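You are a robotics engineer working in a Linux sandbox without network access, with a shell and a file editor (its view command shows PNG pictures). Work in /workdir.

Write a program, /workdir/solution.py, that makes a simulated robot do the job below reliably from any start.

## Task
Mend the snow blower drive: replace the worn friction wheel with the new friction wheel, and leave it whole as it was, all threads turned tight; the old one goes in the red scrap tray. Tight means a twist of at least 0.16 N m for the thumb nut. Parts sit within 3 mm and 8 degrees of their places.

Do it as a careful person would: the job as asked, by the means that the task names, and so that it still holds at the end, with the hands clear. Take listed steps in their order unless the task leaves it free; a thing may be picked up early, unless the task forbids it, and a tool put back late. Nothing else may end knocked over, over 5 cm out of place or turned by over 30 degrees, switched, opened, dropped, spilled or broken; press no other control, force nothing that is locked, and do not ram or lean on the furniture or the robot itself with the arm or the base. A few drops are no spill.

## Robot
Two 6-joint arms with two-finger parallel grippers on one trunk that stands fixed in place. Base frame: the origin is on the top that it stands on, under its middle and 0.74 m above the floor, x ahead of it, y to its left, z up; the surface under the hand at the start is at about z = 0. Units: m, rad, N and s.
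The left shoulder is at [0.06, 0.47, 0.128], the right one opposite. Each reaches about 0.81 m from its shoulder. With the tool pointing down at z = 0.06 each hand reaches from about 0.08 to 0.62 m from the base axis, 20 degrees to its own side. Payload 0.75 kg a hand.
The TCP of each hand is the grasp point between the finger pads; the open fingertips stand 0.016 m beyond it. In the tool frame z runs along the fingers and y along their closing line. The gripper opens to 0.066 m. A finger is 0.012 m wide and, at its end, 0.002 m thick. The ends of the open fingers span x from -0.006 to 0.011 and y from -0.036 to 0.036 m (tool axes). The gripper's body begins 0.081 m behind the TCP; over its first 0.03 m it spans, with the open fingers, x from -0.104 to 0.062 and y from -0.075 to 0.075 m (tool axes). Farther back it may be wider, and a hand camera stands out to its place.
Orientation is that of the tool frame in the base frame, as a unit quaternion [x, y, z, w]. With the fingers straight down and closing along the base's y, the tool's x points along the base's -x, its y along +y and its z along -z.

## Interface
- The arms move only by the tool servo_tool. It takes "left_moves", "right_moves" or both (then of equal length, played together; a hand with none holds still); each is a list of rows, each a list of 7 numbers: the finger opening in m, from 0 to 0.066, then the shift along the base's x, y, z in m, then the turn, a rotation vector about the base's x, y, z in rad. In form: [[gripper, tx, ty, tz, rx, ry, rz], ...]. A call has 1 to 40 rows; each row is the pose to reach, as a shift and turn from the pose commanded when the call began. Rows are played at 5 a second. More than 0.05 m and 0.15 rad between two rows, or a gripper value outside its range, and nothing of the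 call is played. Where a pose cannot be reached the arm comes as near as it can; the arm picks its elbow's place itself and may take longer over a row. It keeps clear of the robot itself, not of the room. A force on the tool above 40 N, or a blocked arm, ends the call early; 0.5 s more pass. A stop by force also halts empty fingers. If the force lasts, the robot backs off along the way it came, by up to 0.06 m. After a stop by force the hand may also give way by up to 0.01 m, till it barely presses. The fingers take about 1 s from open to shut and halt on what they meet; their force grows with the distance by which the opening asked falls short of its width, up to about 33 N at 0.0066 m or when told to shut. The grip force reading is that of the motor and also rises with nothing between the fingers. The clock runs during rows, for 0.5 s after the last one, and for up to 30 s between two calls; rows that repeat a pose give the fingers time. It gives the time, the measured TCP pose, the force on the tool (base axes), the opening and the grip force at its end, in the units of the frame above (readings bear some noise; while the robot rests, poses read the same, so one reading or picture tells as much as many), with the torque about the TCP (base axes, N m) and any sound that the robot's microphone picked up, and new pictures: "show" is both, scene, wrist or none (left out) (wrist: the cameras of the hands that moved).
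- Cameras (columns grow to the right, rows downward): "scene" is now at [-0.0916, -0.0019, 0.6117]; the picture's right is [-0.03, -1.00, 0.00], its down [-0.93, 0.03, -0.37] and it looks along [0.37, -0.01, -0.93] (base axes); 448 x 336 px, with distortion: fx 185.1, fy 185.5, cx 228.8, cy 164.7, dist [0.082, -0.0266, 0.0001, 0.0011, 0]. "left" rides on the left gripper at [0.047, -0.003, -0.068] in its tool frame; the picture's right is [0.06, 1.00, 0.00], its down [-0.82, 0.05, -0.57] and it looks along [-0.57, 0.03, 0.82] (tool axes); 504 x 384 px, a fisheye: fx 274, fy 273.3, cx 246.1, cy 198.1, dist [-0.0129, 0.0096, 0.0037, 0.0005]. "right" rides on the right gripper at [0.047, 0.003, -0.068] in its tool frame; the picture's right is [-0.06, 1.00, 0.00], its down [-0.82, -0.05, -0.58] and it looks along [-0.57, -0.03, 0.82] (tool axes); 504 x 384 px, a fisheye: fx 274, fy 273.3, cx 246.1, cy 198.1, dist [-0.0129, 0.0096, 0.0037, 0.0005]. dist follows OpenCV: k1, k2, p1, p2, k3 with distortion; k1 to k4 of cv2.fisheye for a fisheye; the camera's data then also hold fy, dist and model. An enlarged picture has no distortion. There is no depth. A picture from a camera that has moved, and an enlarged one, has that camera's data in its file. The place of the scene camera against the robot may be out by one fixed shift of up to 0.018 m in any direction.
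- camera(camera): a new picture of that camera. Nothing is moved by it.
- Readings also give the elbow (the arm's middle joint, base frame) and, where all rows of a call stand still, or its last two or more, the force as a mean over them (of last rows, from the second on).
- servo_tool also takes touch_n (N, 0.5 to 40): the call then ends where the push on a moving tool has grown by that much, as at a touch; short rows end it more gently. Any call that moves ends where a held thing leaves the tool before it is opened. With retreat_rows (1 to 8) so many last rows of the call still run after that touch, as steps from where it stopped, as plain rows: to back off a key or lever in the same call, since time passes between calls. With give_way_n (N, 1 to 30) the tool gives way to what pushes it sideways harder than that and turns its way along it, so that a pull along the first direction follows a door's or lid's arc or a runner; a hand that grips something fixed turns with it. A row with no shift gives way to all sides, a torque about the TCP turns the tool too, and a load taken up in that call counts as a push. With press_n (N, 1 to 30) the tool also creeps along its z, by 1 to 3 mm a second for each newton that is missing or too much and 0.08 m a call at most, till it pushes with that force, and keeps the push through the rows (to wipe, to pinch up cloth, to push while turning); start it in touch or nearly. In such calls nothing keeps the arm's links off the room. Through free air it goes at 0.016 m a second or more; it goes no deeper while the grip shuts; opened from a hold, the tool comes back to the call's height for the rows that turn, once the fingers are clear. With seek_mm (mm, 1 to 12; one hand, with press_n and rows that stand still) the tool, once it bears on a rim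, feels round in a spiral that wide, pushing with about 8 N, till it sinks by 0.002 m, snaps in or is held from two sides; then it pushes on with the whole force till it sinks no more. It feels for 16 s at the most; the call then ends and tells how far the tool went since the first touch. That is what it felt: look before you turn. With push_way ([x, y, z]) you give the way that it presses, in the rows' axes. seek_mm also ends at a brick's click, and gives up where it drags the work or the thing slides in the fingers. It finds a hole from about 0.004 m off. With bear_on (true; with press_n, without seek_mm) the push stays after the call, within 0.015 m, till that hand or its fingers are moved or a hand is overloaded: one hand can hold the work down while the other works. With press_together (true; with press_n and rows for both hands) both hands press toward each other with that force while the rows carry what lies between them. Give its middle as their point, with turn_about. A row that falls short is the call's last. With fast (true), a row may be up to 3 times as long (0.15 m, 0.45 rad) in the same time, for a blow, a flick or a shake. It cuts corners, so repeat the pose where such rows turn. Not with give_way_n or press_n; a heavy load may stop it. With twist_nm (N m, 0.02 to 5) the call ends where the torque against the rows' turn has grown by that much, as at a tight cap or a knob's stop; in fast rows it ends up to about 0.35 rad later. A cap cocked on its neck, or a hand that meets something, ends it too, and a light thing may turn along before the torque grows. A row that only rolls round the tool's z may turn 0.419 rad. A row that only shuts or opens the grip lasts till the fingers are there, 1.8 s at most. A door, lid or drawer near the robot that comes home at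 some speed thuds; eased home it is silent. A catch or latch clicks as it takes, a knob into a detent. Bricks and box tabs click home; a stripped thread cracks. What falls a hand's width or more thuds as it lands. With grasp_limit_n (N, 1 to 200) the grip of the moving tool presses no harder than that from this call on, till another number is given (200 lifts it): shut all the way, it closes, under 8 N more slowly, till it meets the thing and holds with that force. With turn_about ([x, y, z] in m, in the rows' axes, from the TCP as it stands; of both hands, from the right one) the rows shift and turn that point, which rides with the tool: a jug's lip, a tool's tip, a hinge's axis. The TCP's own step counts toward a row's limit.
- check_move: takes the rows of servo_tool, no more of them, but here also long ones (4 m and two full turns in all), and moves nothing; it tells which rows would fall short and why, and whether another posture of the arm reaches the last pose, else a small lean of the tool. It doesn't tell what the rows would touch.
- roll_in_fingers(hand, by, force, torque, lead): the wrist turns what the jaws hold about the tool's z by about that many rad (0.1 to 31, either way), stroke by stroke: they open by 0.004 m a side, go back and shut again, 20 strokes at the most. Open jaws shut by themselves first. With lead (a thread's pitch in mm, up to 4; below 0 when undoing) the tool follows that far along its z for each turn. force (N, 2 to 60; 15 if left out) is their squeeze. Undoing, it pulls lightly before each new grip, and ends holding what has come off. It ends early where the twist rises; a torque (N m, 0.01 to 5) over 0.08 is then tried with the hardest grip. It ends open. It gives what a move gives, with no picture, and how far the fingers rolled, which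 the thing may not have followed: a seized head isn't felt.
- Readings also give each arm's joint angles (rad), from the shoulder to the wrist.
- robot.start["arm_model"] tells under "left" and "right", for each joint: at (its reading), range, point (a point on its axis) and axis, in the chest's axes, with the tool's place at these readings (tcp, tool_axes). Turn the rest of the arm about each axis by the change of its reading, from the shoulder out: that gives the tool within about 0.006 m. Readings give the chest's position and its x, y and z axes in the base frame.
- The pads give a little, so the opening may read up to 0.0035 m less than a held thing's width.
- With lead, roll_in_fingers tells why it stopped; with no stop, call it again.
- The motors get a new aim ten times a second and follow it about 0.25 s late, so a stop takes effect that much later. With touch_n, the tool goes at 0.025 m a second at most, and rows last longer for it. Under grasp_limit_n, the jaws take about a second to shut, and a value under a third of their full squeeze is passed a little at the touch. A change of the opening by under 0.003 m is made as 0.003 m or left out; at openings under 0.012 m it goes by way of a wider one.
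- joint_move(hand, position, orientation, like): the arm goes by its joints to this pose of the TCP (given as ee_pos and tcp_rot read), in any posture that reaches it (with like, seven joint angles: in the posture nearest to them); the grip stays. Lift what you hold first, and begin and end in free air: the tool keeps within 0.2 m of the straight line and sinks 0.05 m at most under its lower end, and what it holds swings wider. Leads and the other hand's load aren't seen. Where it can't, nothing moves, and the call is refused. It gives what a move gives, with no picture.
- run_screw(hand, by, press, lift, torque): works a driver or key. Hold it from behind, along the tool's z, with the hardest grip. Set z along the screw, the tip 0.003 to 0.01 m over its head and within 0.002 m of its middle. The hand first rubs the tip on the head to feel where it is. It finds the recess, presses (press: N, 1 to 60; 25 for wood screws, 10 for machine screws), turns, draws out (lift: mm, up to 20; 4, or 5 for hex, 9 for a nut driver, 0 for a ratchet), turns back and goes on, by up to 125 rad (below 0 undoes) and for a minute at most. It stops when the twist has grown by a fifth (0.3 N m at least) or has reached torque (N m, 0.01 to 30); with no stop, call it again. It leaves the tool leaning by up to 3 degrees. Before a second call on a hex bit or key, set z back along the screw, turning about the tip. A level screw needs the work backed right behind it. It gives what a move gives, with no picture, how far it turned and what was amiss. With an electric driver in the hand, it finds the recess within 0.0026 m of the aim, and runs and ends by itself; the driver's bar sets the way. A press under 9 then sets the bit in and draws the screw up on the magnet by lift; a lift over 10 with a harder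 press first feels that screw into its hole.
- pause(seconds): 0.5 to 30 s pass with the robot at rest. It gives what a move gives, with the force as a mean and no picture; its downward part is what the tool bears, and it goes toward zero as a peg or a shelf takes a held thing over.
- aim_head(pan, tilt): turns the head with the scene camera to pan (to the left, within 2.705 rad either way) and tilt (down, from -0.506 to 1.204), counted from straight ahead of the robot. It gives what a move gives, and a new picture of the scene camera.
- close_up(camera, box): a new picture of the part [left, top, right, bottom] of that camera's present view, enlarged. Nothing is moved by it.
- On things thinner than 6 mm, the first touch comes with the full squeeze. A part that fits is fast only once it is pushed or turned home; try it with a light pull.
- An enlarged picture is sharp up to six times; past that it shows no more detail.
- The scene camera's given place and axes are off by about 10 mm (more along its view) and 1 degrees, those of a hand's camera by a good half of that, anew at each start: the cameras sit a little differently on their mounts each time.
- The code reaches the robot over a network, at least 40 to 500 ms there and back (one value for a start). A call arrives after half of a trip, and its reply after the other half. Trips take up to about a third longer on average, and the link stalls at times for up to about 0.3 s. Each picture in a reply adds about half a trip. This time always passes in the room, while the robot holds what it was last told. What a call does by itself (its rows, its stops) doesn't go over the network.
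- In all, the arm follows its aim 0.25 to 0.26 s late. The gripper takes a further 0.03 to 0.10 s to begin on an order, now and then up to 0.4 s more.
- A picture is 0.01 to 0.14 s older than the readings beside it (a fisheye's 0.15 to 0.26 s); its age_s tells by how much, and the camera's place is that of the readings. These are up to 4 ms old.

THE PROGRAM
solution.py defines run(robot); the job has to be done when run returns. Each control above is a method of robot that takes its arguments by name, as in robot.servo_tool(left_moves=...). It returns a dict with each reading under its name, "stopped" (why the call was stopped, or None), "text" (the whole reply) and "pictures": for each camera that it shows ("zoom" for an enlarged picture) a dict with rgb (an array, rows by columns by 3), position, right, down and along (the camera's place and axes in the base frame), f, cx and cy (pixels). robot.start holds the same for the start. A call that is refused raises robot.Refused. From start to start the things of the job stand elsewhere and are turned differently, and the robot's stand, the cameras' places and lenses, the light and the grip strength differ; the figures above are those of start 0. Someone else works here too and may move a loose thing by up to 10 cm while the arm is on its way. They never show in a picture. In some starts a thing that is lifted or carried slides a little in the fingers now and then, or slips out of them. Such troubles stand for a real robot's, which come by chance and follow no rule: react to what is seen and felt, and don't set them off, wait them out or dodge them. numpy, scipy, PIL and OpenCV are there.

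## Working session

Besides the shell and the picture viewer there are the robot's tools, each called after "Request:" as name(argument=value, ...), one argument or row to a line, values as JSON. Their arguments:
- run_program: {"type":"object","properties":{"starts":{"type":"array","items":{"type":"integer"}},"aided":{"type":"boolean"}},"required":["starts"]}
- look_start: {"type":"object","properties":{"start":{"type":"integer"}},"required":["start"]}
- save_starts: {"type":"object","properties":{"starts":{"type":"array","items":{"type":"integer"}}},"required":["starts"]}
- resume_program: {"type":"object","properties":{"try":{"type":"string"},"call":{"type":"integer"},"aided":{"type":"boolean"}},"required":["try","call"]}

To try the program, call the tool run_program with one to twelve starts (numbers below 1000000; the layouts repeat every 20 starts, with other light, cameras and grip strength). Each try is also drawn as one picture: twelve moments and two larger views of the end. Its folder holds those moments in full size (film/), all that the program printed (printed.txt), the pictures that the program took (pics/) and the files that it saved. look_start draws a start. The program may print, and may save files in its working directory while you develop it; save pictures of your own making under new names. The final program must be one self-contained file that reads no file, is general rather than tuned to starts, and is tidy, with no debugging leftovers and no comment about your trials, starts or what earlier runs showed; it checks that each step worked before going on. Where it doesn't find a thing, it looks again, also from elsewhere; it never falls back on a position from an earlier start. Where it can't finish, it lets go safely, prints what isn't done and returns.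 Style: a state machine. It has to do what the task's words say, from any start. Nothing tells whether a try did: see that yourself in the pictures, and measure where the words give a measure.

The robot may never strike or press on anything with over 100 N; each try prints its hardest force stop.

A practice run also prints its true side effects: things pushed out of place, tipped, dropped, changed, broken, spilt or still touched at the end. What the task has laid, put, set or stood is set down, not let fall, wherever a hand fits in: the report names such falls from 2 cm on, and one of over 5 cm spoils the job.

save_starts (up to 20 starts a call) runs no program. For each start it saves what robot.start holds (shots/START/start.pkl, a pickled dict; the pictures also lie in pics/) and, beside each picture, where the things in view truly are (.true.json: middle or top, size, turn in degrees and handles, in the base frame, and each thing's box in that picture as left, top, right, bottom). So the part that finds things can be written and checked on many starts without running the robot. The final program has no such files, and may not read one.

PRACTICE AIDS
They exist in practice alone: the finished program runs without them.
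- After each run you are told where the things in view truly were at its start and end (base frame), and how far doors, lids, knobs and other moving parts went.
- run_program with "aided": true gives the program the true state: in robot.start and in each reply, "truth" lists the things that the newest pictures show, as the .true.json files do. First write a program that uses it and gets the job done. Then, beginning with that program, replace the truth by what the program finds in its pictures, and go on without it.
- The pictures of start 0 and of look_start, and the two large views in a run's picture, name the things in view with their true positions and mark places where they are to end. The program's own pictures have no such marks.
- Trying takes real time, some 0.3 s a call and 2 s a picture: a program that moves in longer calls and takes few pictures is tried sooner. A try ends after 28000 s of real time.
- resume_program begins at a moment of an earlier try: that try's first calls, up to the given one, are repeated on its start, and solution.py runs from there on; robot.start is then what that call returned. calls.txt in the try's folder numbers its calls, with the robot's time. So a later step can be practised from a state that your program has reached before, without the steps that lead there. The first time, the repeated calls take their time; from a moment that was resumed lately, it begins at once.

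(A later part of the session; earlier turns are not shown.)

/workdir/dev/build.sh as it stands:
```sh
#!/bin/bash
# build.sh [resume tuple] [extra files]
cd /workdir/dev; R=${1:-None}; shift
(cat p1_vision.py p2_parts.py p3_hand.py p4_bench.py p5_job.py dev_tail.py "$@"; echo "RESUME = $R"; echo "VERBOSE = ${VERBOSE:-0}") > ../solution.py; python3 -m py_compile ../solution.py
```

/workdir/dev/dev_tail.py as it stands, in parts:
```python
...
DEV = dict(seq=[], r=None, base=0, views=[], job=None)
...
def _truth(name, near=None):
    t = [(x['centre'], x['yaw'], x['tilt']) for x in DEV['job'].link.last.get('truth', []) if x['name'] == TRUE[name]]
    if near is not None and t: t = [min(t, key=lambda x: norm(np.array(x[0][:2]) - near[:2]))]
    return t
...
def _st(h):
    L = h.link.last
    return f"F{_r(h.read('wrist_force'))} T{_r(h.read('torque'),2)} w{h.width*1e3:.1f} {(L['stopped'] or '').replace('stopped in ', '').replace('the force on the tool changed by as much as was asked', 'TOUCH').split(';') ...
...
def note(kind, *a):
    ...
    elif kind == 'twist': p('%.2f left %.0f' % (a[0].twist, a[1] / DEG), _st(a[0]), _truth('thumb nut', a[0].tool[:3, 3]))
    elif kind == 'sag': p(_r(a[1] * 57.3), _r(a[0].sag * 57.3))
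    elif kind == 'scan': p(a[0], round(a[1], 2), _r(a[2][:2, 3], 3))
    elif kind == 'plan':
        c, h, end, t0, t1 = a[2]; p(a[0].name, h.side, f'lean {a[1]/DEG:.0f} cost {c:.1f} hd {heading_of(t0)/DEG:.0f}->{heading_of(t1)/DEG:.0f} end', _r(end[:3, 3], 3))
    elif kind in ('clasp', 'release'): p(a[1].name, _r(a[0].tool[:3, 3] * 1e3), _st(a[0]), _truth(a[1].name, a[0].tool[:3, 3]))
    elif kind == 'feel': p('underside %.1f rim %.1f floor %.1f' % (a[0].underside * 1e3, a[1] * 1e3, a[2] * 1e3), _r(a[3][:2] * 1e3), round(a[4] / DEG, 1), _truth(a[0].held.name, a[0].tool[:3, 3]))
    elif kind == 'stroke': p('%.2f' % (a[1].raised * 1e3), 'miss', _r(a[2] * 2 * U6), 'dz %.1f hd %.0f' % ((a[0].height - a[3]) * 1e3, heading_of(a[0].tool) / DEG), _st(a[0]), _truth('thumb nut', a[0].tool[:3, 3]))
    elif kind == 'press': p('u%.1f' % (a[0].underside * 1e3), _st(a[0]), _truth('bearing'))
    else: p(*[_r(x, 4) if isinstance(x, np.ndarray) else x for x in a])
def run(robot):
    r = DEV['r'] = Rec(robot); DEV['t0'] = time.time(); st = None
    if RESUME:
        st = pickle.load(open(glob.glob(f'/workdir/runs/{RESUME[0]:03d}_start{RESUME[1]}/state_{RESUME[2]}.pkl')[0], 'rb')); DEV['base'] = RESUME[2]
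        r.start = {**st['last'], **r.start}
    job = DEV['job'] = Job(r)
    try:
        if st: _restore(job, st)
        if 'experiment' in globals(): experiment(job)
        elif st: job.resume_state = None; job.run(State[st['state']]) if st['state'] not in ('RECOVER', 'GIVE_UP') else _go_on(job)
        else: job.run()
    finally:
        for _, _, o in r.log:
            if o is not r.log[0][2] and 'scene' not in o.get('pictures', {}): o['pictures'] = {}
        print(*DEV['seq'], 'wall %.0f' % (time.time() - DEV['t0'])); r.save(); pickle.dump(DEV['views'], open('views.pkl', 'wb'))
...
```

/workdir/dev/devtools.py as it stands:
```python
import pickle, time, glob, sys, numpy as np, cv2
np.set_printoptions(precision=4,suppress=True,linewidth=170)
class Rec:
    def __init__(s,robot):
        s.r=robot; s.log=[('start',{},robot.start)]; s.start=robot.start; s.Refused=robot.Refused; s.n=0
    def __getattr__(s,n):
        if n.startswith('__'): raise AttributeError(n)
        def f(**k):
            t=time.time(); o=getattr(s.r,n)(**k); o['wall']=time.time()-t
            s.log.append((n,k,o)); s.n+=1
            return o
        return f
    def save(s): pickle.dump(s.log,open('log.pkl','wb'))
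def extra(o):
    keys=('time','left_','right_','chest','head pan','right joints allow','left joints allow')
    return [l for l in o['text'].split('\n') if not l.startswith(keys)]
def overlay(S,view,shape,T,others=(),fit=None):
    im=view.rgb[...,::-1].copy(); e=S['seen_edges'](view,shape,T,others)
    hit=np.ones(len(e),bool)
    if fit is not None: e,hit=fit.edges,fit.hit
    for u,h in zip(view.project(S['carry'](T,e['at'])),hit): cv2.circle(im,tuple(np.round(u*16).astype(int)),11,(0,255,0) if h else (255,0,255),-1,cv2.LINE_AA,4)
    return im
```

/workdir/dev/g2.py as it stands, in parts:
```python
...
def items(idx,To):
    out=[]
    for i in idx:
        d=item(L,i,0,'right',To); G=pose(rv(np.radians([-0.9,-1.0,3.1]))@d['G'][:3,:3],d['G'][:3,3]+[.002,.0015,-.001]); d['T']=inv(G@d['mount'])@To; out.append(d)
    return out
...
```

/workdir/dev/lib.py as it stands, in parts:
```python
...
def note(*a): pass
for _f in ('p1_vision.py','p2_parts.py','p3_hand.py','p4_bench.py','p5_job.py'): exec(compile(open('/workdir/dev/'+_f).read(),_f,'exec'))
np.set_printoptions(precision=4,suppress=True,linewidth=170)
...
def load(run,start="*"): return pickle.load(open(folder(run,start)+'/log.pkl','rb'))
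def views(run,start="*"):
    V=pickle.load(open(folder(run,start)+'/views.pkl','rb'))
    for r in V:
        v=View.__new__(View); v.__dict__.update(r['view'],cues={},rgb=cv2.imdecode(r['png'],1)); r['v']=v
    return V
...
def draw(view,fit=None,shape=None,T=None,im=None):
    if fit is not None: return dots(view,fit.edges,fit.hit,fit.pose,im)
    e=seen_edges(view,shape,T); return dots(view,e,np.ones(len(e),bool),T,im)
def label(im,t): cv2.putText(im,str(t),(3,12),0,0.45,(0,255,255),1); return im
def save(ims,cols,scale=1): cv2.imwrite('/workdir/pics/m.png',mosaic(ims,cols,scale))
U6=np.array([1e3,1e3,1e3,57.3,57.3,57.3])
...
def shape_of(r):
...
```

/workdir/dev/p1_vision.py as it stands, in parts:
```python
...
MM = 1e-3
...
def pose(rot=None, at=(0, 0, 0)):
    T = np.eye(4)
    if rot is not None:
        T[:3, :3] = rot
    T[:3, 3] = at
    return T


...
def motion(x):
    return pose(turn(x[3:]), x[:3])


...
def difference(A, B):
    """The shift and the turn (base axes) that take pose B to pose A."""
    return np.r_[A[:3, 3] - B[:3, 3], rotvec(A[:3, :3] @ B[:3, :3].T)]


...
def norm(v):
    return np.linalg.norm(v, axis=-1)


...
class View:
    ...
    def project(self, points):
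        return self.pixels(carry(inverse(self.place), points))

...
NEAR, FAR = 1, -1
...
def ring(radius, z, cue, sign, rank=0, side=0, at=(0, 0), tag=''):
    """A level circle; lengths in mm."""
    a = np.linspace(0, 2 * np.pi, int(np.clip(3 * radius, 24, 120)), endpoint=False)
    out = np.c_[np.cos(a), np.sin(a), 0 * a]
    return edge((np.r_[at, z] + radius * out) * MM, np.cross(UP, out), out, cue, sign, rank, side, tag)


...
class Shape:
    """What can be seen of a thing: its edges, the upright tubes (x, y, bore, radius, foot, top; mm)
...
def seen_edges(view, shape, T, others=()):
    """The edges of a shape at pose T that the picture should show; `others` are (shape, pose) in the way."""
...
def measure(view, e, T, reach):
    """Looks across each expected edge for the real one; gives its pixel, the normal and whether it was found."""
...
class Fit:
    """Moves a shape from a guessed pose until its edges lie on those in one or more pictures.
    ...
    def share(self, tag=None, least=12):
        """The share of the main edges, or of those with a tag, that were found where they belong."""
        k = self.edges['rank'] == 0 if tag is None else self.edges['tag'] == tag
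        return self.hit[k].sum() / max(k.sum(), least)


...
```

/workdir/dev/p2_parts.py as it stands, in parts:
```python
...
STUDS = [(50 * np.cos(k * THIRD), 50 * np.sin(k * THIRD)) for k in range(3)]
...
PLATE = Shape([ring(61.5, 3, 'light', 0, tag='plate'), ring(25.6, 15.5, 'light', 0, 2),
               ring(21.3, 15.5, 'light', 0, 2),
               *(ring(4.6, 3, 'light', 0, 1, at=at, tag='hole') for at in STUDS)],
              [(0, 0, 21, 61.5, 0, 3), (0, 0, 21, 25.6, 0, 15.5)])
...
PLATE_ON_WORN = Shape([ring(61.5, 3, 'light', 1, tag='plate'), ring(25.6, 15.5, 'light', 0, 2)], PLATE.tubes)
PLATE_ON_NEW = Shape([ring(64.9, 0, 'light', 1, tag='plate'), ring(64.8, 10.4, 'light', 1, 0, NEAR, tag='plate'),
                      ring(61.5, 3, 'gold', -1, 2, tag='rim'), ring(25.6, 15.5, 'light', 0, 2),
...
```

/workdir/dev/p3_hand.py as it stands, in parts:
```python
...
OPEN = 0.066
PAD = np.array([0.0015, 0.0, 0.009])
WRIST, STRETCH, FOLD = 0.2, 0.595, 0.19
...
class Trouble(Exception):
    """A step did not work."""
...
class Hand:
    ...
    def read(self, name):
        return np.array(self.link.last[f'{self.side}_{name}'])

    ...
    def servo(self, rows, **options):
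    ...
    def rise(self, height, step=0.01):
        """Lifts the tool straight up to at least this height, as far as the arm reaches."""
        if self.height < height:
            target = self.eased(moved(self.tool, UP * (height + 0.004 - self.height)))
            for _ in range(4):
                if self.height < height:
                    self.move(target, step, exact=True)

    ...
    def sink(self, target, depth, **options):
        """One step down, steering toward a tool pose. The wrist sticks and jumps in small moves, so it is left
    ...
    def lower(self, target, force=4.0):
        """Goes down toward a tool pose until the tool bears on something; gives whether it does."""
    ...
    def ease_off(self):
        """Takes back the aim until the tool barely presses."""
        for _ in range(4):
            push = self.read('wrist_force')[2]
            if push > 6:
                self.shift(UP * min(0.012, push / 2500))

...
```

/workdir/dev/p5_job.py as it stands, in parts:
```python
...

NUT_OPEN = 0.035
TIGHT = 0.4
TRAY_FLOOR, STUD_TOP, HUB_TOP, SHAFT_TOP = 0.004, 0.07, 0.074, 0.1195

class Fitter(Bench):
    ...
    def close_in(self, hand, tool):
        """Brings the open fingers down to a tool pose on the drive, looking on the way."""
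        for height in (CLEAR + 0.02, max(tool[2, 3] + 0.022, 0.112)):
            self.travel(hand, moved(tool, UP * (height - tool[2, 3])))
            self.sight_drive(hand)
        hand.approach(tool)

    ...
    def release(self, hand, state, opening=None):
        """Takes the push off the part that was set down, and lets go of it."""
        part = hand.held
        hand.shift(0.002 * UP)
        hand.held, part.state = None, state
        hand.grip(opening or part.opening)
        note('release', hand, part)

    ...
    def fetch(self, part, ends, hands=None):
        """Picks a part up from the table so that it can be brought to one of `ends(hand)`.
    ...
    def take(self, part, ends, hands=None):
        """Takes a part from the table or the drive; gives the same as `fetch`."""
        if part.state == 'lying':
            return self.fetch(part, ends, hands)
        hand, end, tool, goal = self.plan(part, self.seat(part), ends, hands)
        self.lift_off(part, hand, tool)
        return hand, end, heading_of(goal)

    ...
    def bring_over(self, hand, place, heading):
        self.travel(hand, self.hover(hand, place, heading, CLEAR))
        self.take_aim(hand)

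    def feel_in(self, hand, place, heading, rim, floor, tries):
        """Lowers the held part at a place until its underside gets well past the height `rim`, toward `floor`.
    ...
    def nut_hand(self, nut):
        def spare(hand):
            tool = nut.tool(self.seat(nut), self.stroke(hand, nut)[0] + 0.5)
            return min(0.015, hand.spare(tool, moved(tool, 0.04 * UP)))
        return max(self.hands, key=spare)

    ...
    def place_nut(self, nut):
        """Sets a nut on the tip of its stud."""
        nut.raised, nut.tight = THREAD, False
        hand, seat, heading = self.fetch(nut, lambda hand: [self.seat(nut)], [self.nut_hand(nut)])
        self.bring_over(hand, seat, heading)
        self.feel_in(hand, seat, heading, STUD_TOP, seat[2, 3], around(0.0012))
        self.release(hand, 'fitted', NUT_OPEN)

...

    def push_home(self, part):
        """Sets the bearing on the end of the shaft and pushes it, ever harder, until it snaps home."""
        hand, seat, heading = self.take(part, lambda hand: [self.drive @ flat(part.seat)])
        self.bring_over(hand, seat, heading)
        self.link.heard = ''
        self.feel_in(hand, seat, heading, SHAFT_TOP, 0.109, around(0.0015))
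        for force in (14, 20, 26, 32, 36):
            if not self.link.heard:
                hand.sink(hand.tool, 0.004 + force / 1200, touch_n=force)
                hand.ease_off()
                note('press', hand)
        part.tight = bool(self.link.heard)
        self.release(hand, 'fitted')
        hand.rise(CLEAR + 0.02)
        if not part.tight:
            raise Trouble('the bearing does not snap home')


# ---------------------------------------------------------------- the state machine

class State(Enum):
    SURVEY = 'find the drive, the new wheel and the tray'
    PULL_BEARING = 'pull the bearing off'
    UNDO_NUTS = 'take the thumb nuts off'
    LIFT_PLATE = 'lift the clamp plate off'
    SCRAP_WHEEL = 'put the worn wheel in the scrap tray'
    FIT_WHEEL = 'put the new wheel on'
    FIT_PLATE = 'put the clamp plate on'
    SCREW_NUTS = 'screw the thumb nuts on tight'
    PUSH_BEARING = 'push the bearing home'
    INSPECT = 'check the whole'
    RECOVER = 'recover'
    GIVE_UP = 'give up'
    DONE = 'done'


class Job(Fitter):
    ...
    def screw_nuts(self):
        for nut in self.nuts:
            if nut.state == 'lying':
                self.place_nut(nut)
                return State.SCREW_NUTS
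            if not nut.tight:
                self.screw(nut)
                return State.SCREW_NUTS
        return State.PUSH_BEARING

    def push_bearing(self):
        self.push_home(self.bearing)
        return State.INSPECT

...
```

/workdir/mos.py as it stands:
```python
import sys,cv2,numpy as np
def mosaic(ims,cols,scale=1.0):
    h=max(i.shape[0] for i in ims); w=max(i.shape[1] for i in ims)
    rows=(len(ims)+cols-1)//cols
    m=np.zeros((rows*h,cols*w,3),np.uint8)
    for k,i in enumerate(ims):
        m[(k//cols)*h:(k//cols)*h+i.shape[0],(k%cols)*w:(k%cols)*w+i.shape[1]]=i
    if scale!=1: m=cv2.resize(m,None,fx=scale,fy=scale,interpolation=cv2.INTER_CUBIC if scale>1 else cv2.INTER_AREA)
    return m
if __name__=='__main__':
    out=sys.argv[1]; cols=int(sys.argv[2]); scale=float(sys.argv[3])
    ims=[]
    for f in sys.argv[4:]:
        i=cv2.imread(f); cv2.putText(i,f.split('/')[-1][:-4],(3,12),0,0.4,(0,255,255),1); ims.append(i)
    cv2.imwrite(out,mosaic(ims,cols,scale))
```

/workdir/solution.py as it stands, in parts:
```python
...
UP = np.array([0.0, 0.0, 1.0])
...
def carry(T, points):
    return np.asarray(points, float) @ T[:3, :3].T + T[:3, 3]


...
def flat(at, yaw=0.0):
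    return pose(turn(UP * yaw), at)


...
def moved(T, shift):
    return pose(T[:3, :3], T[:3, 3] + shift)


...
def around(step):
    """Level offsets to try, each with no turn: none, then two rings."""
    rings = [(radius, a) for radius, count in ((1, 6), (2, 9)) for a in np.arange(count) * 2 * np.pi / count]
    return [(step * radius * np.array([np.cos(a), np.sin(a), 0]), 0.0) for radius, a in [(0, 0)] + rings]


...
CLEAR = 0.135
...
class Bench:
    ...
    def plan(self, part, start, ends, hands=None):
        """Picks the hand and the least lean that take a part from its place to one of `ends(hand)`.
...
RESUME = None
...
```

```bash
cd /workdir/dev; python3 - <<'E'
import re
s=open('p5_job.py').read()
a=s.index("    def push_home(self, part):"); b=s.index("# ---------------------------------------------------------------- the state machine")
s=s[:a]+'''    # the bearing

    def slip_on(self, part):
        """Sets the bearing on the end of the shaft."""
        hand, seat, heading = self.take(part, lambda hand: [self.drive @ flat(part.seat)])
        self.bring_over(hand, seat, heading)
        self.link.heard = ''
        self.feel_in(hand, seat, heading, SHAFT_TOP, 0.109, around(0.0015))
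        self.release(hand, 'fitted')
        part.raised, part.tight = 0.0, 'snap' in self.link.heard
        hand.rise(CLEAR + 0.02)

    def push_home(self, part):
        """Pushes on the bearing with the fingertips, one each side of the shaft, until it snaps home."""
        hand, _, tool, _ = self.plan(part, self.seat(part), lambda hand: [self.seat(part)])
        tool = moved(tool, carry(self.seat(part), BEARING_TOP * UP) - carry(tool, TIP))
        hand.opening = ASTRIDE_SHAFT
        self.close_in(hand, moved(tool, 0.006 * UP))
        self.link.heard = ''
        if not hand.lower(moved(tool, -0.008 * UP)):
            raise Trouble('the fingertips miss the bearing')
        for force in (20, 26, 30):
            hand.servo([[hand.opening, 0, 0, 0, 0, 0, 0]] * 8, press_n=force)
            note('press', hand)
            if 'snap' in self.link.heard:
                break
        else:
            hand.sink(tool, 0.03, touch_n=38)
            note('press', hand)
        hand.ease_off()
        hand.rise(CLEAR + 0.02)
        part.tight = 'snap' in self.link.heard
        if not part.tight:
            raise Trouble('the bearing does not snap home')


'''+s[b:]
s=s.replace("NUT_OPEN = 0.035\n","NUT_OPEN, ASTRIDE_SHAFT = 0.035, 0.026\n").replace("TRAY_FLOOR, STUD_TOP, HUB_TOP, SHAFT_TOP = 0.004, 0.07, 0.074, 0.1195","TRAY_FLOOR, STUD_TOP, HUB_TOP, SHAFT_TOP, BEARING_TOP = 0.004, 0.07, 0.074, 0.1195, 0.012")
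s=s.replace("self.fetch(nut, lambda hand: [self.seat(nut)], [self.nut_hand(nut)])","self.fetch(nut, lambda hand: [self.seat(nut)])")
s=s.replace("""    PUSH_BEARING = 'push the bearing home'
""","""    FIT_BEARING = 'put the bearing on'
    PUSH_BEARING = 'push the bearing home'
""")
s=s.replace("""        return State.PUSH_BEARING

    def push_bearing(self):
        self.push_home(self.bearing)
""","""        return State.FIT_BEARING

    def fit_bearing(self):
        if self.bearing.state != 'fitted' or self.bearing.raised:
            self.slip_on(self.bearing)
        return State.PUSH_BEARING

    def push_bearing(self):
        if self.bearing.state != 'fitted':
            return State.FIT_BEARING
        if not self.bearing.tight:
            self.push_home(self.bearing)
""")
open('p5_job.py','w').write(s)
s=open('p3_hand.py').read()
s=s.replace("PAD = np.array([0.0015, 0.0, 0.009])","PAD, TIP = np.array([0.0015, 0.0, 0.009]), np.array([0.004, 0.0, 0.0152])")
open('p3_hand.py','w').write(s)
s=open('dev_tail.py').read()
s=s.replace("p('u%.1f' % (a[0].underside * 1e3), _st(a[0]), _truth('bearing'))","p('z%.1f' % (a[0].height * 1e3), _st(a[0]), _truth('bearing'))")
s=s.replace("pickle.load(open(glob.glob(f'/workdir/runs/{RESUME[0]:03d}_start{RESUME[1]}/state_{RESUME[2]}.pkl')[0], 'rb')); DEV['base'] = RESUME[2]","pickle.load(open(f'/workdir/runs/{RESUME[0]:03d}_start{RESUME[1]}/state_{RESUME[2]}.pkl', 'rb')); DEV['base'] = RESUME[2]")
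open('dev_tail.py','w').write(s)
E
./build.sh "(22,0,777)"; grep -n "RESUME" ../solution.py | tail -2
```

```text
1671:        st = pickle.load(open(f'/workdir/runs/{RESUME[0]:03d}_start{RESUME[1]}/state_{RESUME[2]}.pkl', 'rb')); DEV['base'] = RESUME[2]
1685:RESUME = (22,0,777)
```

Request:
resume_program(
  try="022_start0",
  call=777,
  aided=true,
)

```text
start 0: the program ran to its end; ended at 1723 s after 58 calls; force stops 0; side effects: none; picture: runs/023_start0/film.png
truly, at the start (base frame, m): new friction wheel middle [0.067, -0.276, 0.012], turned 172.0 degrees; clamp plate middle [0.29, -0.1, 0.061], turned -90.0 degrees; thumb nut middle [0.34, -0.1, 0.073], turned -90.0 degrees; thumb nut middle [0.265, -0.057, 0.073], turned -90.0 degrees; thumb nut middle [0.265, -0.143, 0.073], turned -90.0 degrees; ball bearing middle [0.29, -0.1, 0.111], turned -90.0 degrees; worn friction wheel middle [0.29, -0.1, 0.062], turned -90.0 degrees; scrap top [0.28, 0.17, 0.004], turned -90.0 degrees; red scrap tray middle [0.28, 0.17, 0.013], turned -90.0 degrees; leaflet middle [0.534, 0.114, 0.133], turned -82.0 degrees
truly, at the end (base frame, m): new friction wheel middle [0.29, -0.1, 0.062], turned -90.0 degrees; clamp plate middle [0.29, -0.1, 0.061], turned -90.0 degrees; thumb nut middle [0.34, -0.1, 0.073], turned -156.0 degrees; thumb nut middle [0.265, -0.057, 0.073], turned -168.0 degrees; thumb nut middle [0.265, -0.143, 0.073], turned -125.0 degrees; ball bearing middle [0.29, -0.1, 0.111], turned -94.0 degrees; worn friction wheel middle [0.282, 0.169, 0.016], turned -69.0 degrees; scrap top [0.28, 0.17, 0.004], turned -90.0 degrees; red scrap tray middle [0.28, 0.17, 0.013], turned -90.0 degrees
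777:PUSH_BEARIN 777:FIT_BEARING 811:PUSH_BEARIN 830:INSPECT wall 31
```

```bash
cd /workdir/runs; awk '$1>=805' 023_start0/notes.txt | cut -c1-220; cd ../dev; python3 - <<'E'
from lib import *
L=load(23,0)
for i,(n,a,o) in enumerate(L[44:56],44):
    print(i,n,{k:v for k,v in a.items() if 'moves' not in k},o.get('time'),o.get('right_ee_pos'),o.get('right_wrist_force'),o.get('heard'),o.get('stopped'))
E
```

```text
805 lower [-0.2,-1.0] [9.0,0.2,-0.2,0.6] u114.0 F[0.2,-0.2,-1.4] T[-0.03,-0.02,-0.01] w39.1 row 4 (right hand): TOUCH 
806 lower [-0.2,-0.9] [5.7,0.4,-0.3,0.6] u110.7 F[-0.6,-2.9,2.0] T[-0.08,0.03,0.0] w39.1  
807 lower [0.0,-0.7] [3.1,0.3,-0.2,0.6] u108.1 F[0.1,0.6,1.7] T[0.0,-0.04,0.01] w39.1 row 4 (right hand): TOUCH 
808 lower [0.0,-0.7] [3.0,0.3,-0.2,0.6] u108.0 F[-1.0,-2.2,5.5] T[-0.14,0.08,0.0] w39.1  
808 feel underside 108.0 rim 119.5 floor 109.0 [0.0,0.0] 0.0 [([0.29, -0.1, 0.112], -91.0, 0)]
810 release bearing [287.6,-100.8,123.8] F[-0.4,-1.0,0.3] T[-0.01,0.02,0.0] w57.1   [([0.29, -0.1, 0.112], -91.0, 0)]
811 state === PUSH_BEARING t=1681 wall=19
811 plan bearing right lean 0 cost 0.8 hd 80->80 end [0.287,-0.102,0.105]
813 drive r 0.86 bearing:0.81 foot:0.94 hub:0.00 nut:0.95 plate:0.77 post:0.79 rim:0.72 shaft:0.75 tyre:1.00 x[0.1,1.0,0.1,-0.5,0.0,0.2] err[-1.3,-0.8,0.7,-0.7,-1.2,3.1] z161 hd80
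815 drive r 0.90 bearing:0.89 foot:0.88 hub:0.00 nut:0.92 plate:0.85 post:0.93 rim:0.77 shaft:0.79 tyre:1.00 x[-0.1,0.0,-0.4,-0.0,-0.1,0.0] err[-1.4,-1.8,0.6,-0.2,-1.3,2.9] z163 hd80
822 lower [0.8,-0.5] [10.9,1.0,-0.5,0.2]  F[0.7,-0.4,1.4] T[0.04,-0.01,0.02] w25.9 row 4 (right hand): TOUCH 
823 lower [0.7,-0.5] [10.9,1.2,-0.7,0.1]  F[0.0,-0.3,2.1] T[0.0,0.01,0.02] w25.9 row 3 (right hand): TOUCH 
824 press z134.6 F[-4.1,-6.8,21.4] T[-0.37,0.29,-0.04] w26.3   [([0.29, -0.1, 0.112], -94.0, 1)]
825 press z133.6 F[-5.7,-9.4,27.0] T[-0.45,0.36,0.04] w26.3  ['heard: snap'] [([0.29, -0.1, 0.111], -94.0, 1)]
830 state === INSPECT t=1713 wall=28
832 drive r 0.88 bearing:1.00 foot:0.96 hub:0.50 nut:0.95 plate:0.61 post:1.00 rim:0.49 shaft:0.67 tyre:1.00 x[1.0,1.4,-1.7,-0.4,0.3,-0.1] err[-0.0,0.1,-1.7,-0.9,-1.1,2.6] z162 hd59
44 servo_tool {} 1696.8 [0.2896, -0.0972, 0.1359] [1.7, 1.0, 0.9] None None
45 servo_tool {'touch_n': 4.0} 1698.5 [0.29, -0.0968, 0.1342] [0.7, -0.4, 1.4] None stopped in row 4 (right hand): the force on the tool changed by as much as was asked; the commanded pose now lies on the row's line, as far along as the tool got
46 servo_tool {'touch_n': 4.0} 1700.0 [0.2899, -0.0968, 0.1342] [0.0, -0.3, 2.1] None stopped in row 3 (right hand): the force on the tool changed by as much as was asked; the commanded pose now lies on the row's line, as far along as the tool got
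47 servo_tool {'press_n': 20} 1702.5 [0.2906, -0.0959, 0.1337] [-4.1, -6.8, 21.4] None None
48 servo_tool {'press_n': 26} 1705.1 [0.2903, -0.0962, 0.1327] [-5.7, -9.4, 27.0] snap None
49 servo_tool {} 1706.4 [0.2903, -0.0961, 0.1328] [-3.2, -5.4, 12.5] None None
50 servo_tool {} 1707.7 [0.2903, -0.096, 0.1328] [-1.8, -2.5, 6.7] None None
51 servo_tool {} 1709.0 [0.2903, -0.096, 0.1329] [-1.0, -1.2, 3.5] None None
52 servo_tool {} 1710.9 [0.2904, -0.0959, 0.1519] [-0.4, 1.8, -1.4] None None
53 servo_tool {} 1712.9 [0.2906, -0.0951, 0.1588] [2.6, 2.9, 0.5] None None
54 servo_tool {} 1714.9 [0.2806, -0.1139, 0.1636] [2.5, 4.1, 0.3] None None
55 camera {'camera': 'right'} None None None None None
```

```bash
cd /workdir/runs; grep -H " feel " 022_start*/notes.txt | sed 's/022_start//; s/.notes.txt//' | cut -c1-140 | grep -v "floor 88"
```

```text
0:442 feel underside 47.8 rim 70.0 floor 50.0 [0.0,0.0] 0.0 [([0.29, -0.1, 0.062], -89.0, 0)]
0:478 feel underside 53.0 rim 74.0 floor 53.0 [0.0,0.0] 0.0 [([0.29, -0.099, 0.062], -90.0, 1)]
0:518 feel underside 64.3 rim 70.0 floor 63.5 [0.0,0.0] 0.0 [([0.34, -0.1, 0.08], -154.0, 0)]
0:620 feel underside 64.9 rim 70.0 floor 63.5 [0.0,0.0] 0.0 [([0.265, -0.057, 0.08], -167.0, 0)]
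0:716 feel underside 64.1 rim 70.0 floor 63.5 [0.0,0.0] 0.0 [([0.265, -0.143, 0.08], -124.0, 0)]
0:811 feel underside 107.8 rim 119.5 floor 109.0 [0.0,0.0] 0.0 [([0.29, -0.1, 0.112], -91.0, 1)]
0:859 feel underside 108.3 rim 119.5 floor 109.0 [0.0,0.0] 0.0 [([0.29, -0.1, 0.112], -92.0, 1)]
0:903 feel underside 108.0 rim 119.5 floor 109.0 [0.0,0.0] 0.0 [([0.29, -0.1, 0.112], -94.0, 1)]
1:448 feel underside 48.4 rim 70.0 floor 50.0 [0.0,0.0] 0.0 [([0.29, -0.001, 0.063], 30.0, 1)]
1:488 feel underside 52.2 rim 74.0 floor 53.0 [0.0,0.0] 0.0 [([0.29, 0.0, 0.061], -91.0, 0)]
2:439 feel underside 48.0 rim 70.0 floor 50.0 [0.0,0.0] 0.0 [([0.29, -0.051, 0.062], 30.0, 0)]
2:482 feel underside 52.8 rim 74.0 floor 53.0 [0.0,0.0] 0.0 [([0.289, -0.05, 0.062], -90.0, 1)]
2:516 feel underside 63.8 rim 70.0 floor 63.5 [0.0,0.0] 0.0 [([0.34, -0.05, 0.08], -85.0, 0)]
2:615 feel underside 65.6 rim 70.0 floor 63.5 [0.0,0.0] 0.0 [([0.265, -0.007, 0.08], -159.0, 0)]
2:717 feel underside 63.9 rim 70.0 floor 63.5 [0.0,0.0] 0.0 [([0.265, -0.094, 0.08], -110.0, 0)]
2:813 feel underside 107.8 rim 119.5 floor 109.0 [0.0,0.0] 0.0 [([0.29, -0.05, 0.113], -90.0, 2)]
3:445 feel underside 47.8 rim 70.0 floor 50.0 [0.0,0.0] 0.0 [([0.34, -0.1, 0.062], 30.0, 0)]
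3:489 feel underside 67.9 rim 74.0 floor 53.0 [0.0,0.0] 0.0 [([0.34, -0.099, 0.077], -90.0, 1)]
3:506 feel underside 52.6 rim 74.0 floor 53.0 [0.0,0.0] 0.0 [([0.341, -0.1, 0.062], -90.0, 1)]
3:544 feel underside 65.7 rim 70.0 floor 63.5 [0.0,0.0] 0.0 [([0.39, -0.1, 0.08], -144.0, 0)]
3:656 feel underside 65.6 rim 70.0 floor 63.5 [0.0,0.0] 0.0 [([0.315, -0.057, 0.08], -137.0, 0)]
3:750 feel underside 63.7 rim 70.0 floor 63.5 [0.0,0.0] 0.0 [([0.315, -0.143, 0.08], -129.0, 0)]
3:842 feel underside 108.8 rim 119.5 floor 109.0 [0.0,0.0] 0.0 [([0.34, -0.1, 0.113], -89.0, 2)]
3:885 feel underside 108.1 rim 119.5 floor 109.0 [0.0,0.0] 0.0 [([0.34, -0.1, 0.113], -90.0, 2)]
3:930 feel underside 107.9 rim 119.5 floor 109.0 [0.0,0.0] 0.0 [([0.34, -0.1, 0.113], -89.0, 1)]
5:453 feel underside 48.2 rim 70.0 floor 50.0 [0.0,0.0] 0.0 [([0.29, 0.051, 0.063], 30.0, 1)]
5:501 feel underside 52.2 rim 74.0 floor 53.0 [0.0,0.0] 0.0 [([0.29, 0.05, 0.061], -91.0, 0)]
5:544 feel underside 69.3 rim 70.0 floor 63.5 [0.0,0.0] 0.0 [([0.339, 0.05, 0.085], 60.0, 2)]
5:561 feel underside 64.8 rim 70.0 floor 63.5 [1.2,0.0] 0.0 [([0.34, 0.05, 0.08], 59.0, 0)]
5:678 feel underside 63.6 rim 70.0 floor 63.5 [0.0,0.0] 0.0 [([0.265, 0.093, 0.08], -113.0, 0)]
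5:773 feel underside 69.7 rim 70.0 floor 63.5 [0.0,0.0] 0.0 [([0.265, 0.008, 0.086], -102.0, 1)]
5:786 feel underside 70.5 rim 70.0 floor 63.5 [1.2,0.0] 0.0 [([0.266, 0.009, 0.087], -102.0, 2)]
5:799 feel underside 70.4 rim 70.0 floor 63.5 [0.6,1.0] 0.0 [([0.265, 0.011, 0.087], -101.0, 1)]
5:810 feel underside 70.6 rim 70.0 floor 63.5 [-0.6,1.0] 0.0 [([0.265, 0.01, 0.087], -102.0, 1)]
5:826 feel underside 70.4 rim 70.0 floor 63.5 [-1.2,0.0] 0.0 [([0.263, 0.006, 0.087], -101.0, 1)]
5:841 feel underside 64.4 rim 70.0 floor 63.5 [-0.6,-1.0] 0.0 [([0.265, 0.007, 0.08], -101.0, 0)]
5:939 feel underside 108.5 rim 119.5 floor 109.0 [0.0,0.0] 0.0 [([0.29, 0.05, 0.113], -91.0, 1)]
5:980 feel underside 108.9 rim 119.5 floor 109.0 [0.0,0.0] 0.0 [([0.29, 0.05, 0.113], -91.0, 1)]
5:1021 feel underside 108.5 rim 119.5 floor 109.0 [0.0,0.0] 0.0 [([0.29, 0.05, 0.112], -90.0, 1)]
8:460 feel underside 48.1 rim 70.0 floor 50.0 [0.0,0.0] 0.0 [([0.19, -0.05, 0.062], 31.0, 0)]
8:500 feel underside 52.3 rim 74.0 floor 53.0 [0.0,0.0] 0.0 [([0.189, -0.05, 0.061], -90.0, 0)]
8:537 feel underside 65.5 rim 70.0 floor 63.5 [0.0,0.0] 0.0 [([0.24, -0.05, 0.08], 136.0, 0)]
8:636 feel underside 64.1 rim 70.0 floor 63.5 [0.0,0.0] 0.0 [([0.165, -0.007, 0.08], -87.0, 0)]
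8:743 feel underside 64.7 rim 70.0 floor 63.5 [0.0,0.0] 0.0 [([0.165, -0.093, 0.081], -101.0, 1)]
8:836 feel underside 107.7 rim 119.5 floor 109.0 [0.0,0.0] 0.0 [([0.19, -0.05, 0.112], -100.0, 1)]
```

```bash
cd /workdir/dev; python3 - <<'E'
s=open('p2_parts.py').read()
old=s[s.index("PLATE_ON_NEW ="):s.index("SHAFT =")]
new='''PLATE_ON_NEW = Shape([ring(64.9, 0, 'light', 1, 2, tag='plate'), ring(64.8, 10.4, 'light', 1, 2, NEAR, tag='plate'),
                      ring(61.5, 3, 'gold', -1, 2, tag='rim'), ring(25.6, 15.5, 'light', 0, 2, tag='collar'),
                      ring(19.9, 20.9, 'gold', 1, 1, FAR, tag='hub')], PLATE.tubes)
'''
s=s.replace(old,new); open('p2_parts.py','w').write(s)
E
cat > t8.py <<'E'
# refit the stored drive views with the present model
from lib import *
for st in sys.argv[2:]:
    out=[]
    for r in views(int(sys.argv[1]),st):
        if r['kind']=='drive' and r['states'][6][0]=='fitted' and r['states'][4][0]=='fitted':
            v=r['v']; v.rgb=v.rgb; sh=shape_of(r)
            # the stored view was corrected by the old fit only afterwards
            f=Fit(v,sh,r['drive'],0.005*np.array([0.6,0.6,0.6,3,3,3]),pose(None,v.tool[:3,3]),0.005)
            d=difference(f.pose@flat(0.07*UP),r['pose']@flat(0.07*UP))*U6
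            out.append((f.share(),f.share('collar'),f.share('rim'),f.share('plate'),norm(d[:2]),d[2]))
    o=np.array(out); print(st,len(o),'min',o.min(0).round(2),'max',o.max(0).round(2))
E
python3 t8.py 22 0 2 3 5 8; ./build.sh
```

```text
0 24 min [ 0.73  0.14  0.17  0.32  0.   -0.11] max [1.   0.98 0.7  0.96 0.08 0.14]
2 18 min [ 0.67  0.25  0.11  0.24  0.   -0.82] max [1.   0.94 0.7  0.98 0.27 0.15]
3 26 min [ 0.57  0.06  0.23  0.23  0.   -0.3 ] max [1.   0.96 0.84 0.91 0.68 1.35]
5 33 min [ 0.67  0.08  0.24  0.26  0.   -0.16] max [1.   0.9  0.74 0.92 0.12 0.16]
8 16 min [ 0.73  0.18  0.24  0.38  0.   -0.22] max [1.   0.98 0.56 0.91 0.25 0.16]
```

```bash
cd /workdir/dev; cat > t9.py <<'E'
from lib import *
ims=[]
for st in sys.argv[2:]:
    out=[]
    for r in views(int(sys.argv[1]),st):
        if r['kind']=='drive' and r['states'][6][0]=='fitted' and r['states'][4][0]=='fitted':
            v=r['v']; sh=shape_of(r)
            f=Fit(v,sh,r['drive'],0.005*np.array([0.6,0.6,0.6,3,3,3]),pose(None,v.tool[:3,3]),0.005)
            out.append((f.share(),r['n'],f,v))
    s,n,f,v=min(out,key=lambda o:o[0]); ims.append(label(draw(v,f),f'{st} {n} {s:.2f}'))
save(ims,2,1.5)
E
python3 t9.py 22 2 3 5 8
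```

```text
(no output)
```

View /workdir/pics/m.png

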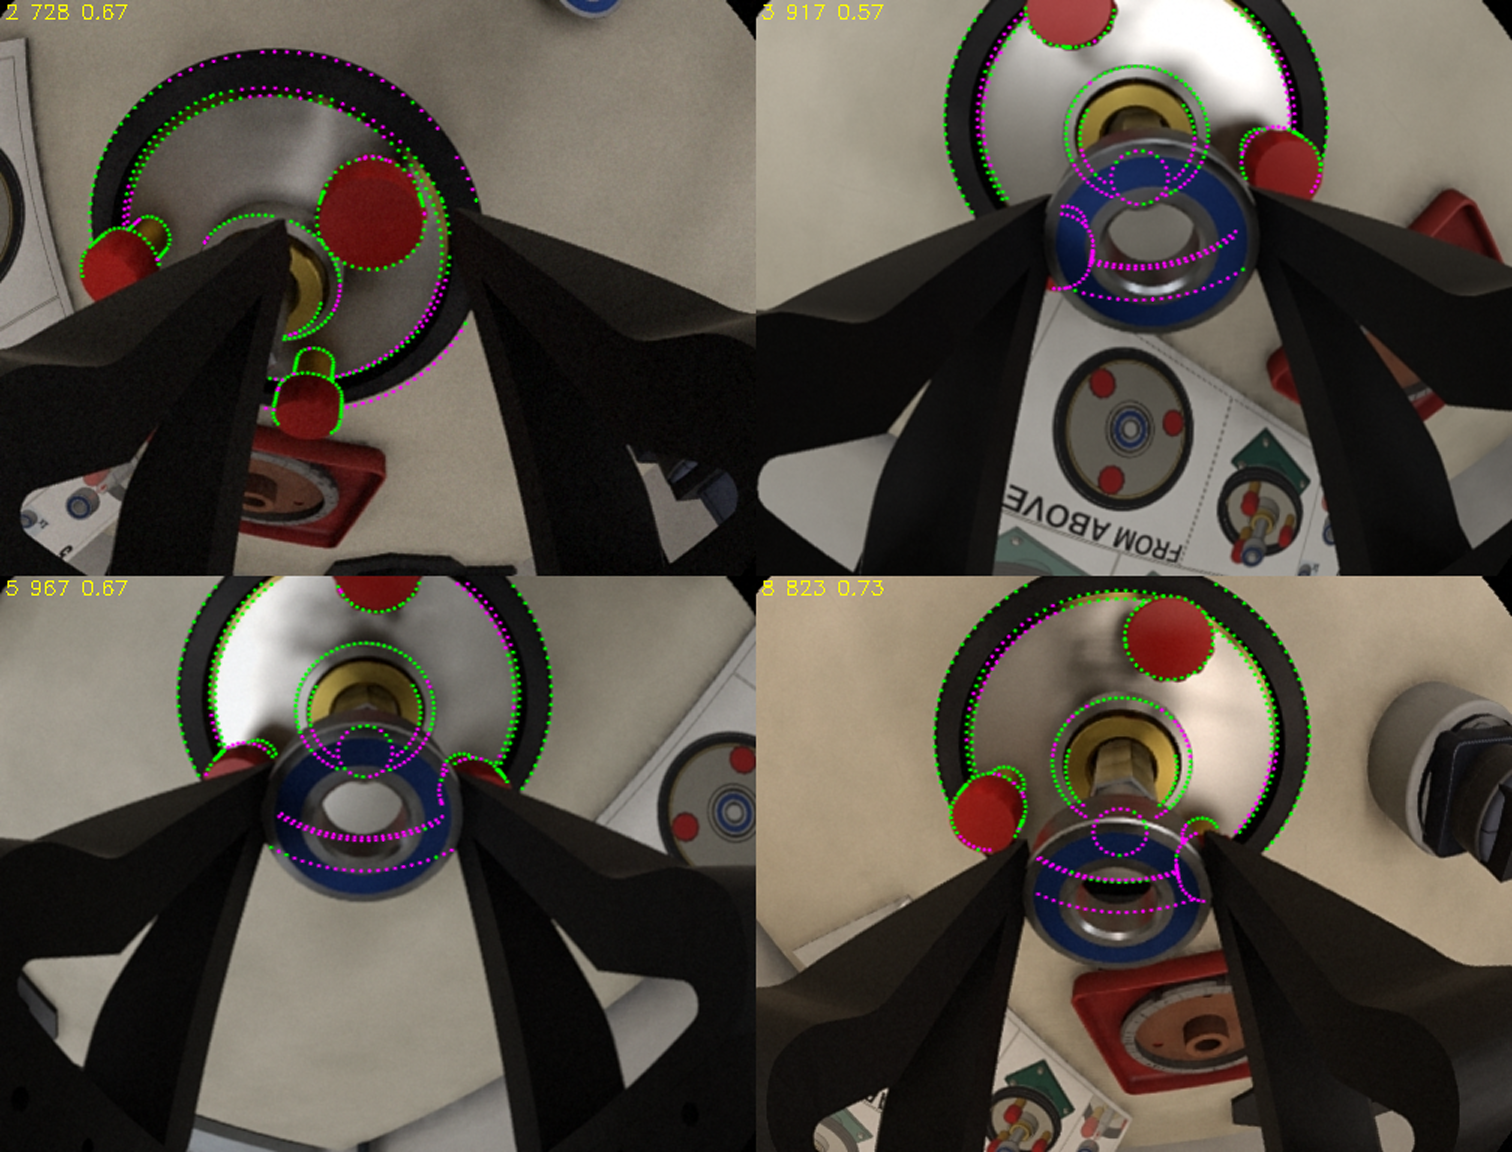

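```bash
cd /workdir/dev; cat > t9.py <<'E'
from lib import *
import lib
for st in sys.argv[2:]:
    V=[r for r in views(int(sys.argv[1]),st) if r['kind']=='drive' and r['states'][6][0]=='fitted' and r['states'][4][0]=='fitted' and r['states'][0][0]=='lying']
    print(st)
    for r in V:
        if any(s=='held' for s,_ in r['states']): continue
        v=r['v']; sh=shape_of(r); 
        wheel=Shape([sh.edges[sh.edges['tag']=='tyre']],sh.tubes)
        e=sh.edges[np.isin(sh.edges['tag'],['stud','shaft'])].copy(); e['rank']=0
        A=Fit(v,wheel,r['pose'],[0.002,0.002,0.002,0.003,0.003,1e-4],r['pose']@flat(0.06*UP),slack=0.002)
        B=Fit(v,Shape([e],sh.tubes),A.pose,[0.002,0.002,1e-4,1e-4,1e-4,0.01],slack=0.0015)
        print('  ',r['n'],'%.2f %.2f'%(A.share(),B.share()),len(B.edges),(-B.x*U6)[[0,1,5]].round(2),[s[0] for s,_ in r['states'][1:4]])
E
python3 t9.py 22 0 2 3 5 8; grep -h "release new\|release clamp" ../runs/022_start[02358]/notes.txt | awk '$1>400' | sed 's/F\[.*w/w/' | cut -c1-120
```

```text
0
   482 1.00 0.90 96 [-0.09 -0.03  0.06] ['l', 'l', 'l']
   524 1.00 0.97 37 [1.27 1.26 0.14] ['f', 'l', 'l']
   526 0.99 0.94 35 [1.56 1.03 0.14] ['f', 'l', 'l']
   626 1.00 0.88 48 [0.07 0.23 0.02] ['f', 'f', 'l']
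   628 1.00 0.67 48 [ 0.19  0.66 -0.01] ['f', 'f', 'l']
   723 1.00 0.00 0 [-0. -0. -0.] ['f', 'f', 'f']
   725 1.00 0.00 0 [-0. -0. -0.] ['f', 'f', 'f']
2
   486 1.00 0.86 96 [ 0.01 -0.53  0.05] ['l', 'l', 'l']
   522 1.00 0.87 53 [1.41 0.5  0.4 ] ['f', 'l', 'l']
   525 1.00 1.00 32 [2.01 0.26 0.16] ['f', 'l', 'l']
   622 1.00 0.88 48 [-0.05  0.09  0.13] ['f', 'f', 'l']
   624 1.00 0.85 48 [0.3  0.25 0.08] ['f', 'f', 'l']
   726 1.00 0.00 0 [-0. -0. -0.] ['f', 'f', 'f']
   728 1.00 0.00 0 [-0. -0. -0.] ['f', 'f', 'f']
   728 1.00 0.00 0 [-0. -0. -0.] ['f', 'f', 'f']
3
   510 1.00 0.83 96 [ 0.24  0.23 -0.08] ['l', 'l', 'l']
   551 1.00 0.79 48 [ 1.64  1.05 -0.01] ['f', 'l', 'l']
   553 1.00 0.88 43 [1.61 1.11 0.13] ['f', 'l', 'l']
   663 1.00 0.85 48 [-0.23  0.5  -0.02] ['f', 'f', 'l']
   665 1.00 0.81 48 [ 0.08  1.36 -0.03] ['f', 'f', 'l']
   757 0.99 0.00 0 [-0. -0. -0.] ['f', 'f', 'f']
   759 1.00 0.00 0 [-0. -0. -0.] ['f', 'f', 'f']
5
   505 1.00 0.73 84 [-0.12 -0.2  -0.01] ['l', 'l', 'l']
   570 1.00 0.94 48 [1.31 1.04 0.37] ['f', 'l', 'l']
   572 1.00 0.75 48 [1.64 0.88 0.13] ['f', 'l', 'l']
   686 1.00 0.83 24 [-0.78  1.36 -0.1 ] ['f', 'f', 'l']
   688 1.00 0.79 24 [-1.18  1.81 -0.14] ['f', 'f', 'l']
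   850 1.00 0.00 0 [-0. -0. -0.] ['f', 'f', 'f']
   852 1.00 0.00 0 [-0. -0. -0.] ['f', 'f', 'f']
8
   504 1.00 0.86 96 [-0.32 -0.12  0.04] ['l', 'l', 'l']
   545 1.00 0.85 48 [1.37 0.83 0.48] ['f', 'l', 'l']
   547 1.00 0.81 54 [1.61 0.47 0.26] ['f', 'l', 'l']
   645 1.00 0.83 24 [-0.74  0.93 -0.08] ['f', 'f', 'l']
   647 1.00 1.00 24 [-0.91  1.47 -0.11] ['f', 'f', 'l']
   750 1.00 0.00 0 [-0. -0. -0.] ['f', 'f', 'f']
   752 0.99 0.00 0 [-0. -0. -0.] ['f', 'f', 'f']
444 release new wheel [286.7,-100.0,72.5] w57.4   [([0.29, -0.101, 0.062], -90.0, 0)]
480 release clamp plate [287.7,-100.5,75.2] w66.1   [([0.29, -0.1, 0.061], -90.0, 0)]
441 release new wheel [293.3,-53.5,72.3] w57.5   [([0.29, -0.051, 0.062], 30.0, 0)]
484 release clamp plate [291.1,-54.1,73.0] w66.0   [([0.289, -0.05, 0.061], -90.0, 0)]
447 release new wheel [339.6,-93.1,71.9] w57.4   [([0.34, -0.1, 0.062], 30.0, 0)]
508 release clamp plate [341.3,-94.7,72.0] w65.5   [([0.34, -0.101, 0.061], -90.0, 0)]
455 release new wheel [287.9,46.9,72.5] w57.5   [([0.29, 0.05, 0.062], 30.0, 0)]
503 release clamp plate [290.4,49.0,73.5] w65.9   [([0.29, 0.05, 0.061], -91.0, 0)]
462 release new wheel [190.5,-49.8,71.7] w57.4   [([0.19, -0.05, 0.062], 31.0, 0)]
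502 release clamp plate [191.0,-51.2,72.7] w66.0   [([0.19, -0.05, 0.061], -90.0, 0)]
```

```bash
cd /workdir/dev; cat > ba.py <<'E'
# bundle adjustment of ring radii/heights of the new wheel, against nuts, studs, shaft, bearing
from lib import *
from scipy.optimize import least_squares
from scipy.sparse import lil_matrix
run=int(sys.argv[1]); starts=sys.argv[2:]
obs=[]
for si,st in enumerate(starts):
    V=[r for r in views(run,st) if r['kind']=='drive' and r['states'][6][0]=='fitted' and not any(s=='held' for s,_ in r['states']) and not any(s=='fitted' and ra>0.001 for s,ra in r['states'][:1])]
    seen=set()
    for r in V:
        if r['n'] in seen: continue
        seen.add(r['n']); v=r['v']; sh=shape_of(r)
        e=seen_edges(v,sh,r['pose']); uv,nr,fd=measure(v,e,r['pose'],3.5)
        loose=[i for i in (1,2,3) if r['states'][i][0]=='fitted' and r['states'][i][1]>0.001]
        for i in loose: fd&=norm(e['at'][:,:2]-np.array(STUDS[i-1])*MM)>0.016
        obs.append((si,v,r['pose'],e[fd],uv[fd],nr[fd]))
def key(e):
    rad=norm(e['at'][:,:2])*1e3
    return [f"{t}|{a:.1f}|{z*1e3:.1f}|{c}" if t in('tyre','new','hub','plate','rim','collar') else '' for t,a,z,c in zip(e['tag'],rad,e['at'][:,2],e['cue'])]
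keys=sorted({k for o in obs for k in key(o[3])}-{''}); print(len(obs),'views')
idx=[np.array([keys.index(k) if k else -1 for k in key(o[3])]) for o in obs]
K=len(keys); S=len(starts)
def res(x):
    P=np.vstack([x[:2*K].reshape(K,2),[0,0]]); O=x[2*K:2*K+2*S].reshape(S,2); X=x[2*K+2*S:].reshape(-1,6); out=[]
    for (si,v,T,e,uv,nr),i,d in zip(obs,idx,X):
        at=e['at']+(P[i,0:1]*e['out']+P[i,1:2]*UP+(i>=0)[:,None]*np.r_[O[si],0])*MM
        out.append(((v.project(carry(T@motion(d*MM*np.array([1,1,1,10,10,10])),at))-uv)*nr).sum(1))
    return np.r_[np.concatenate(out),x[:2*K]*0.05,x[2*K:2*K+2*S]*0.3,X.ravel()*0.05]
x=np.zeros(2*K+2*S+6*len(obs))
sol=least_squares(res,x,loss='cauchy',f_scale=0.5,max_nfev=25)
cov=np.linalg.inv(sol.jac.T@sol.jac)
for k,name in enumerate(keys): print(name,sum((i==k).sum() for i in idx),'dr %.2f dz %.2f'%tuple(sol.x[2*k:2*k+2]),np.sqrt(np.diag(cov))[2*k:2*k+2].round(2))
print(sol.x[2*K:2*K+2*S].reshape(S,2).round(2)); print(np.median(np.abs(res(x))),np.median(np.abs(sol.fun)))
print(sol.x[2*K+2*S:].reshape(-1,6)[:,2].round(1))
E
time python3 ba.py 22 0 2 3 5 8
```

```text
54 views
collar|25.6|68.5|0 2238 dr -0.14 dz -0.27 [0.04 0.13]
hub|12.3|73.9|0 105 dr 0.33 dz 0.26 [0.1  0.97]
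hub|19.9|73.9|0 240 dr -0.44 dz 1.14 [0.09 0.72]
hub|19.9|73.9|3 612 dr -0.09 dz -0.86 [0.06 0.22]
new|64.9|53.0|3 520 dr -0.83 dz -0.01 [0.17 0.43]
plate|64.8|63.4|0 412 dr -0.84 dz 3.90 [0.11 0.89]
plate|64.9|53.0|0 3140 dr -1.37 dz 0.29 [0.07 0.15]
rim|61.5|56.0|3 1850 dr -0.44 dz -0.93 [0.06 0.16]
tyre|75.2|63.3|0 3765 dr -0.10 dz -2.41 [0.07 0.12]
tyre|75.5|51.0|0 447 dr -0.36 dz 0.63 [0.09 0.9 ]
[[-0.07  0.32]
 [-0.12 -0.35]
 [ 0.36 -0.08]
 [ 0.14  0.09]
 [-0.29 -0.23]]
0.5018521394476669 0.32009915859458715
[2.5 2.7 2.4 1.9 2.2 1.9 1.6 1.3 2.2 2.3 2.1 2.1 2.4 2.6 2.3 1.8 2.  1.7 1.6 1.3 1.3 2.2 2.6 2.1 1.5 1.8 1.3 1.5 1.4 2.  1.6 1.5 1.1 2.1 2.4 2.2 2.1 1.8 1.5 1.5 1.1 2.4
 2.4 2.5 2.3 2.3 2.4 2.3 1.7 1.9 1.5 1.7 0.9 0.9]
real	0m55.729s
user	1m3.389s
sys	0m2.320s
```

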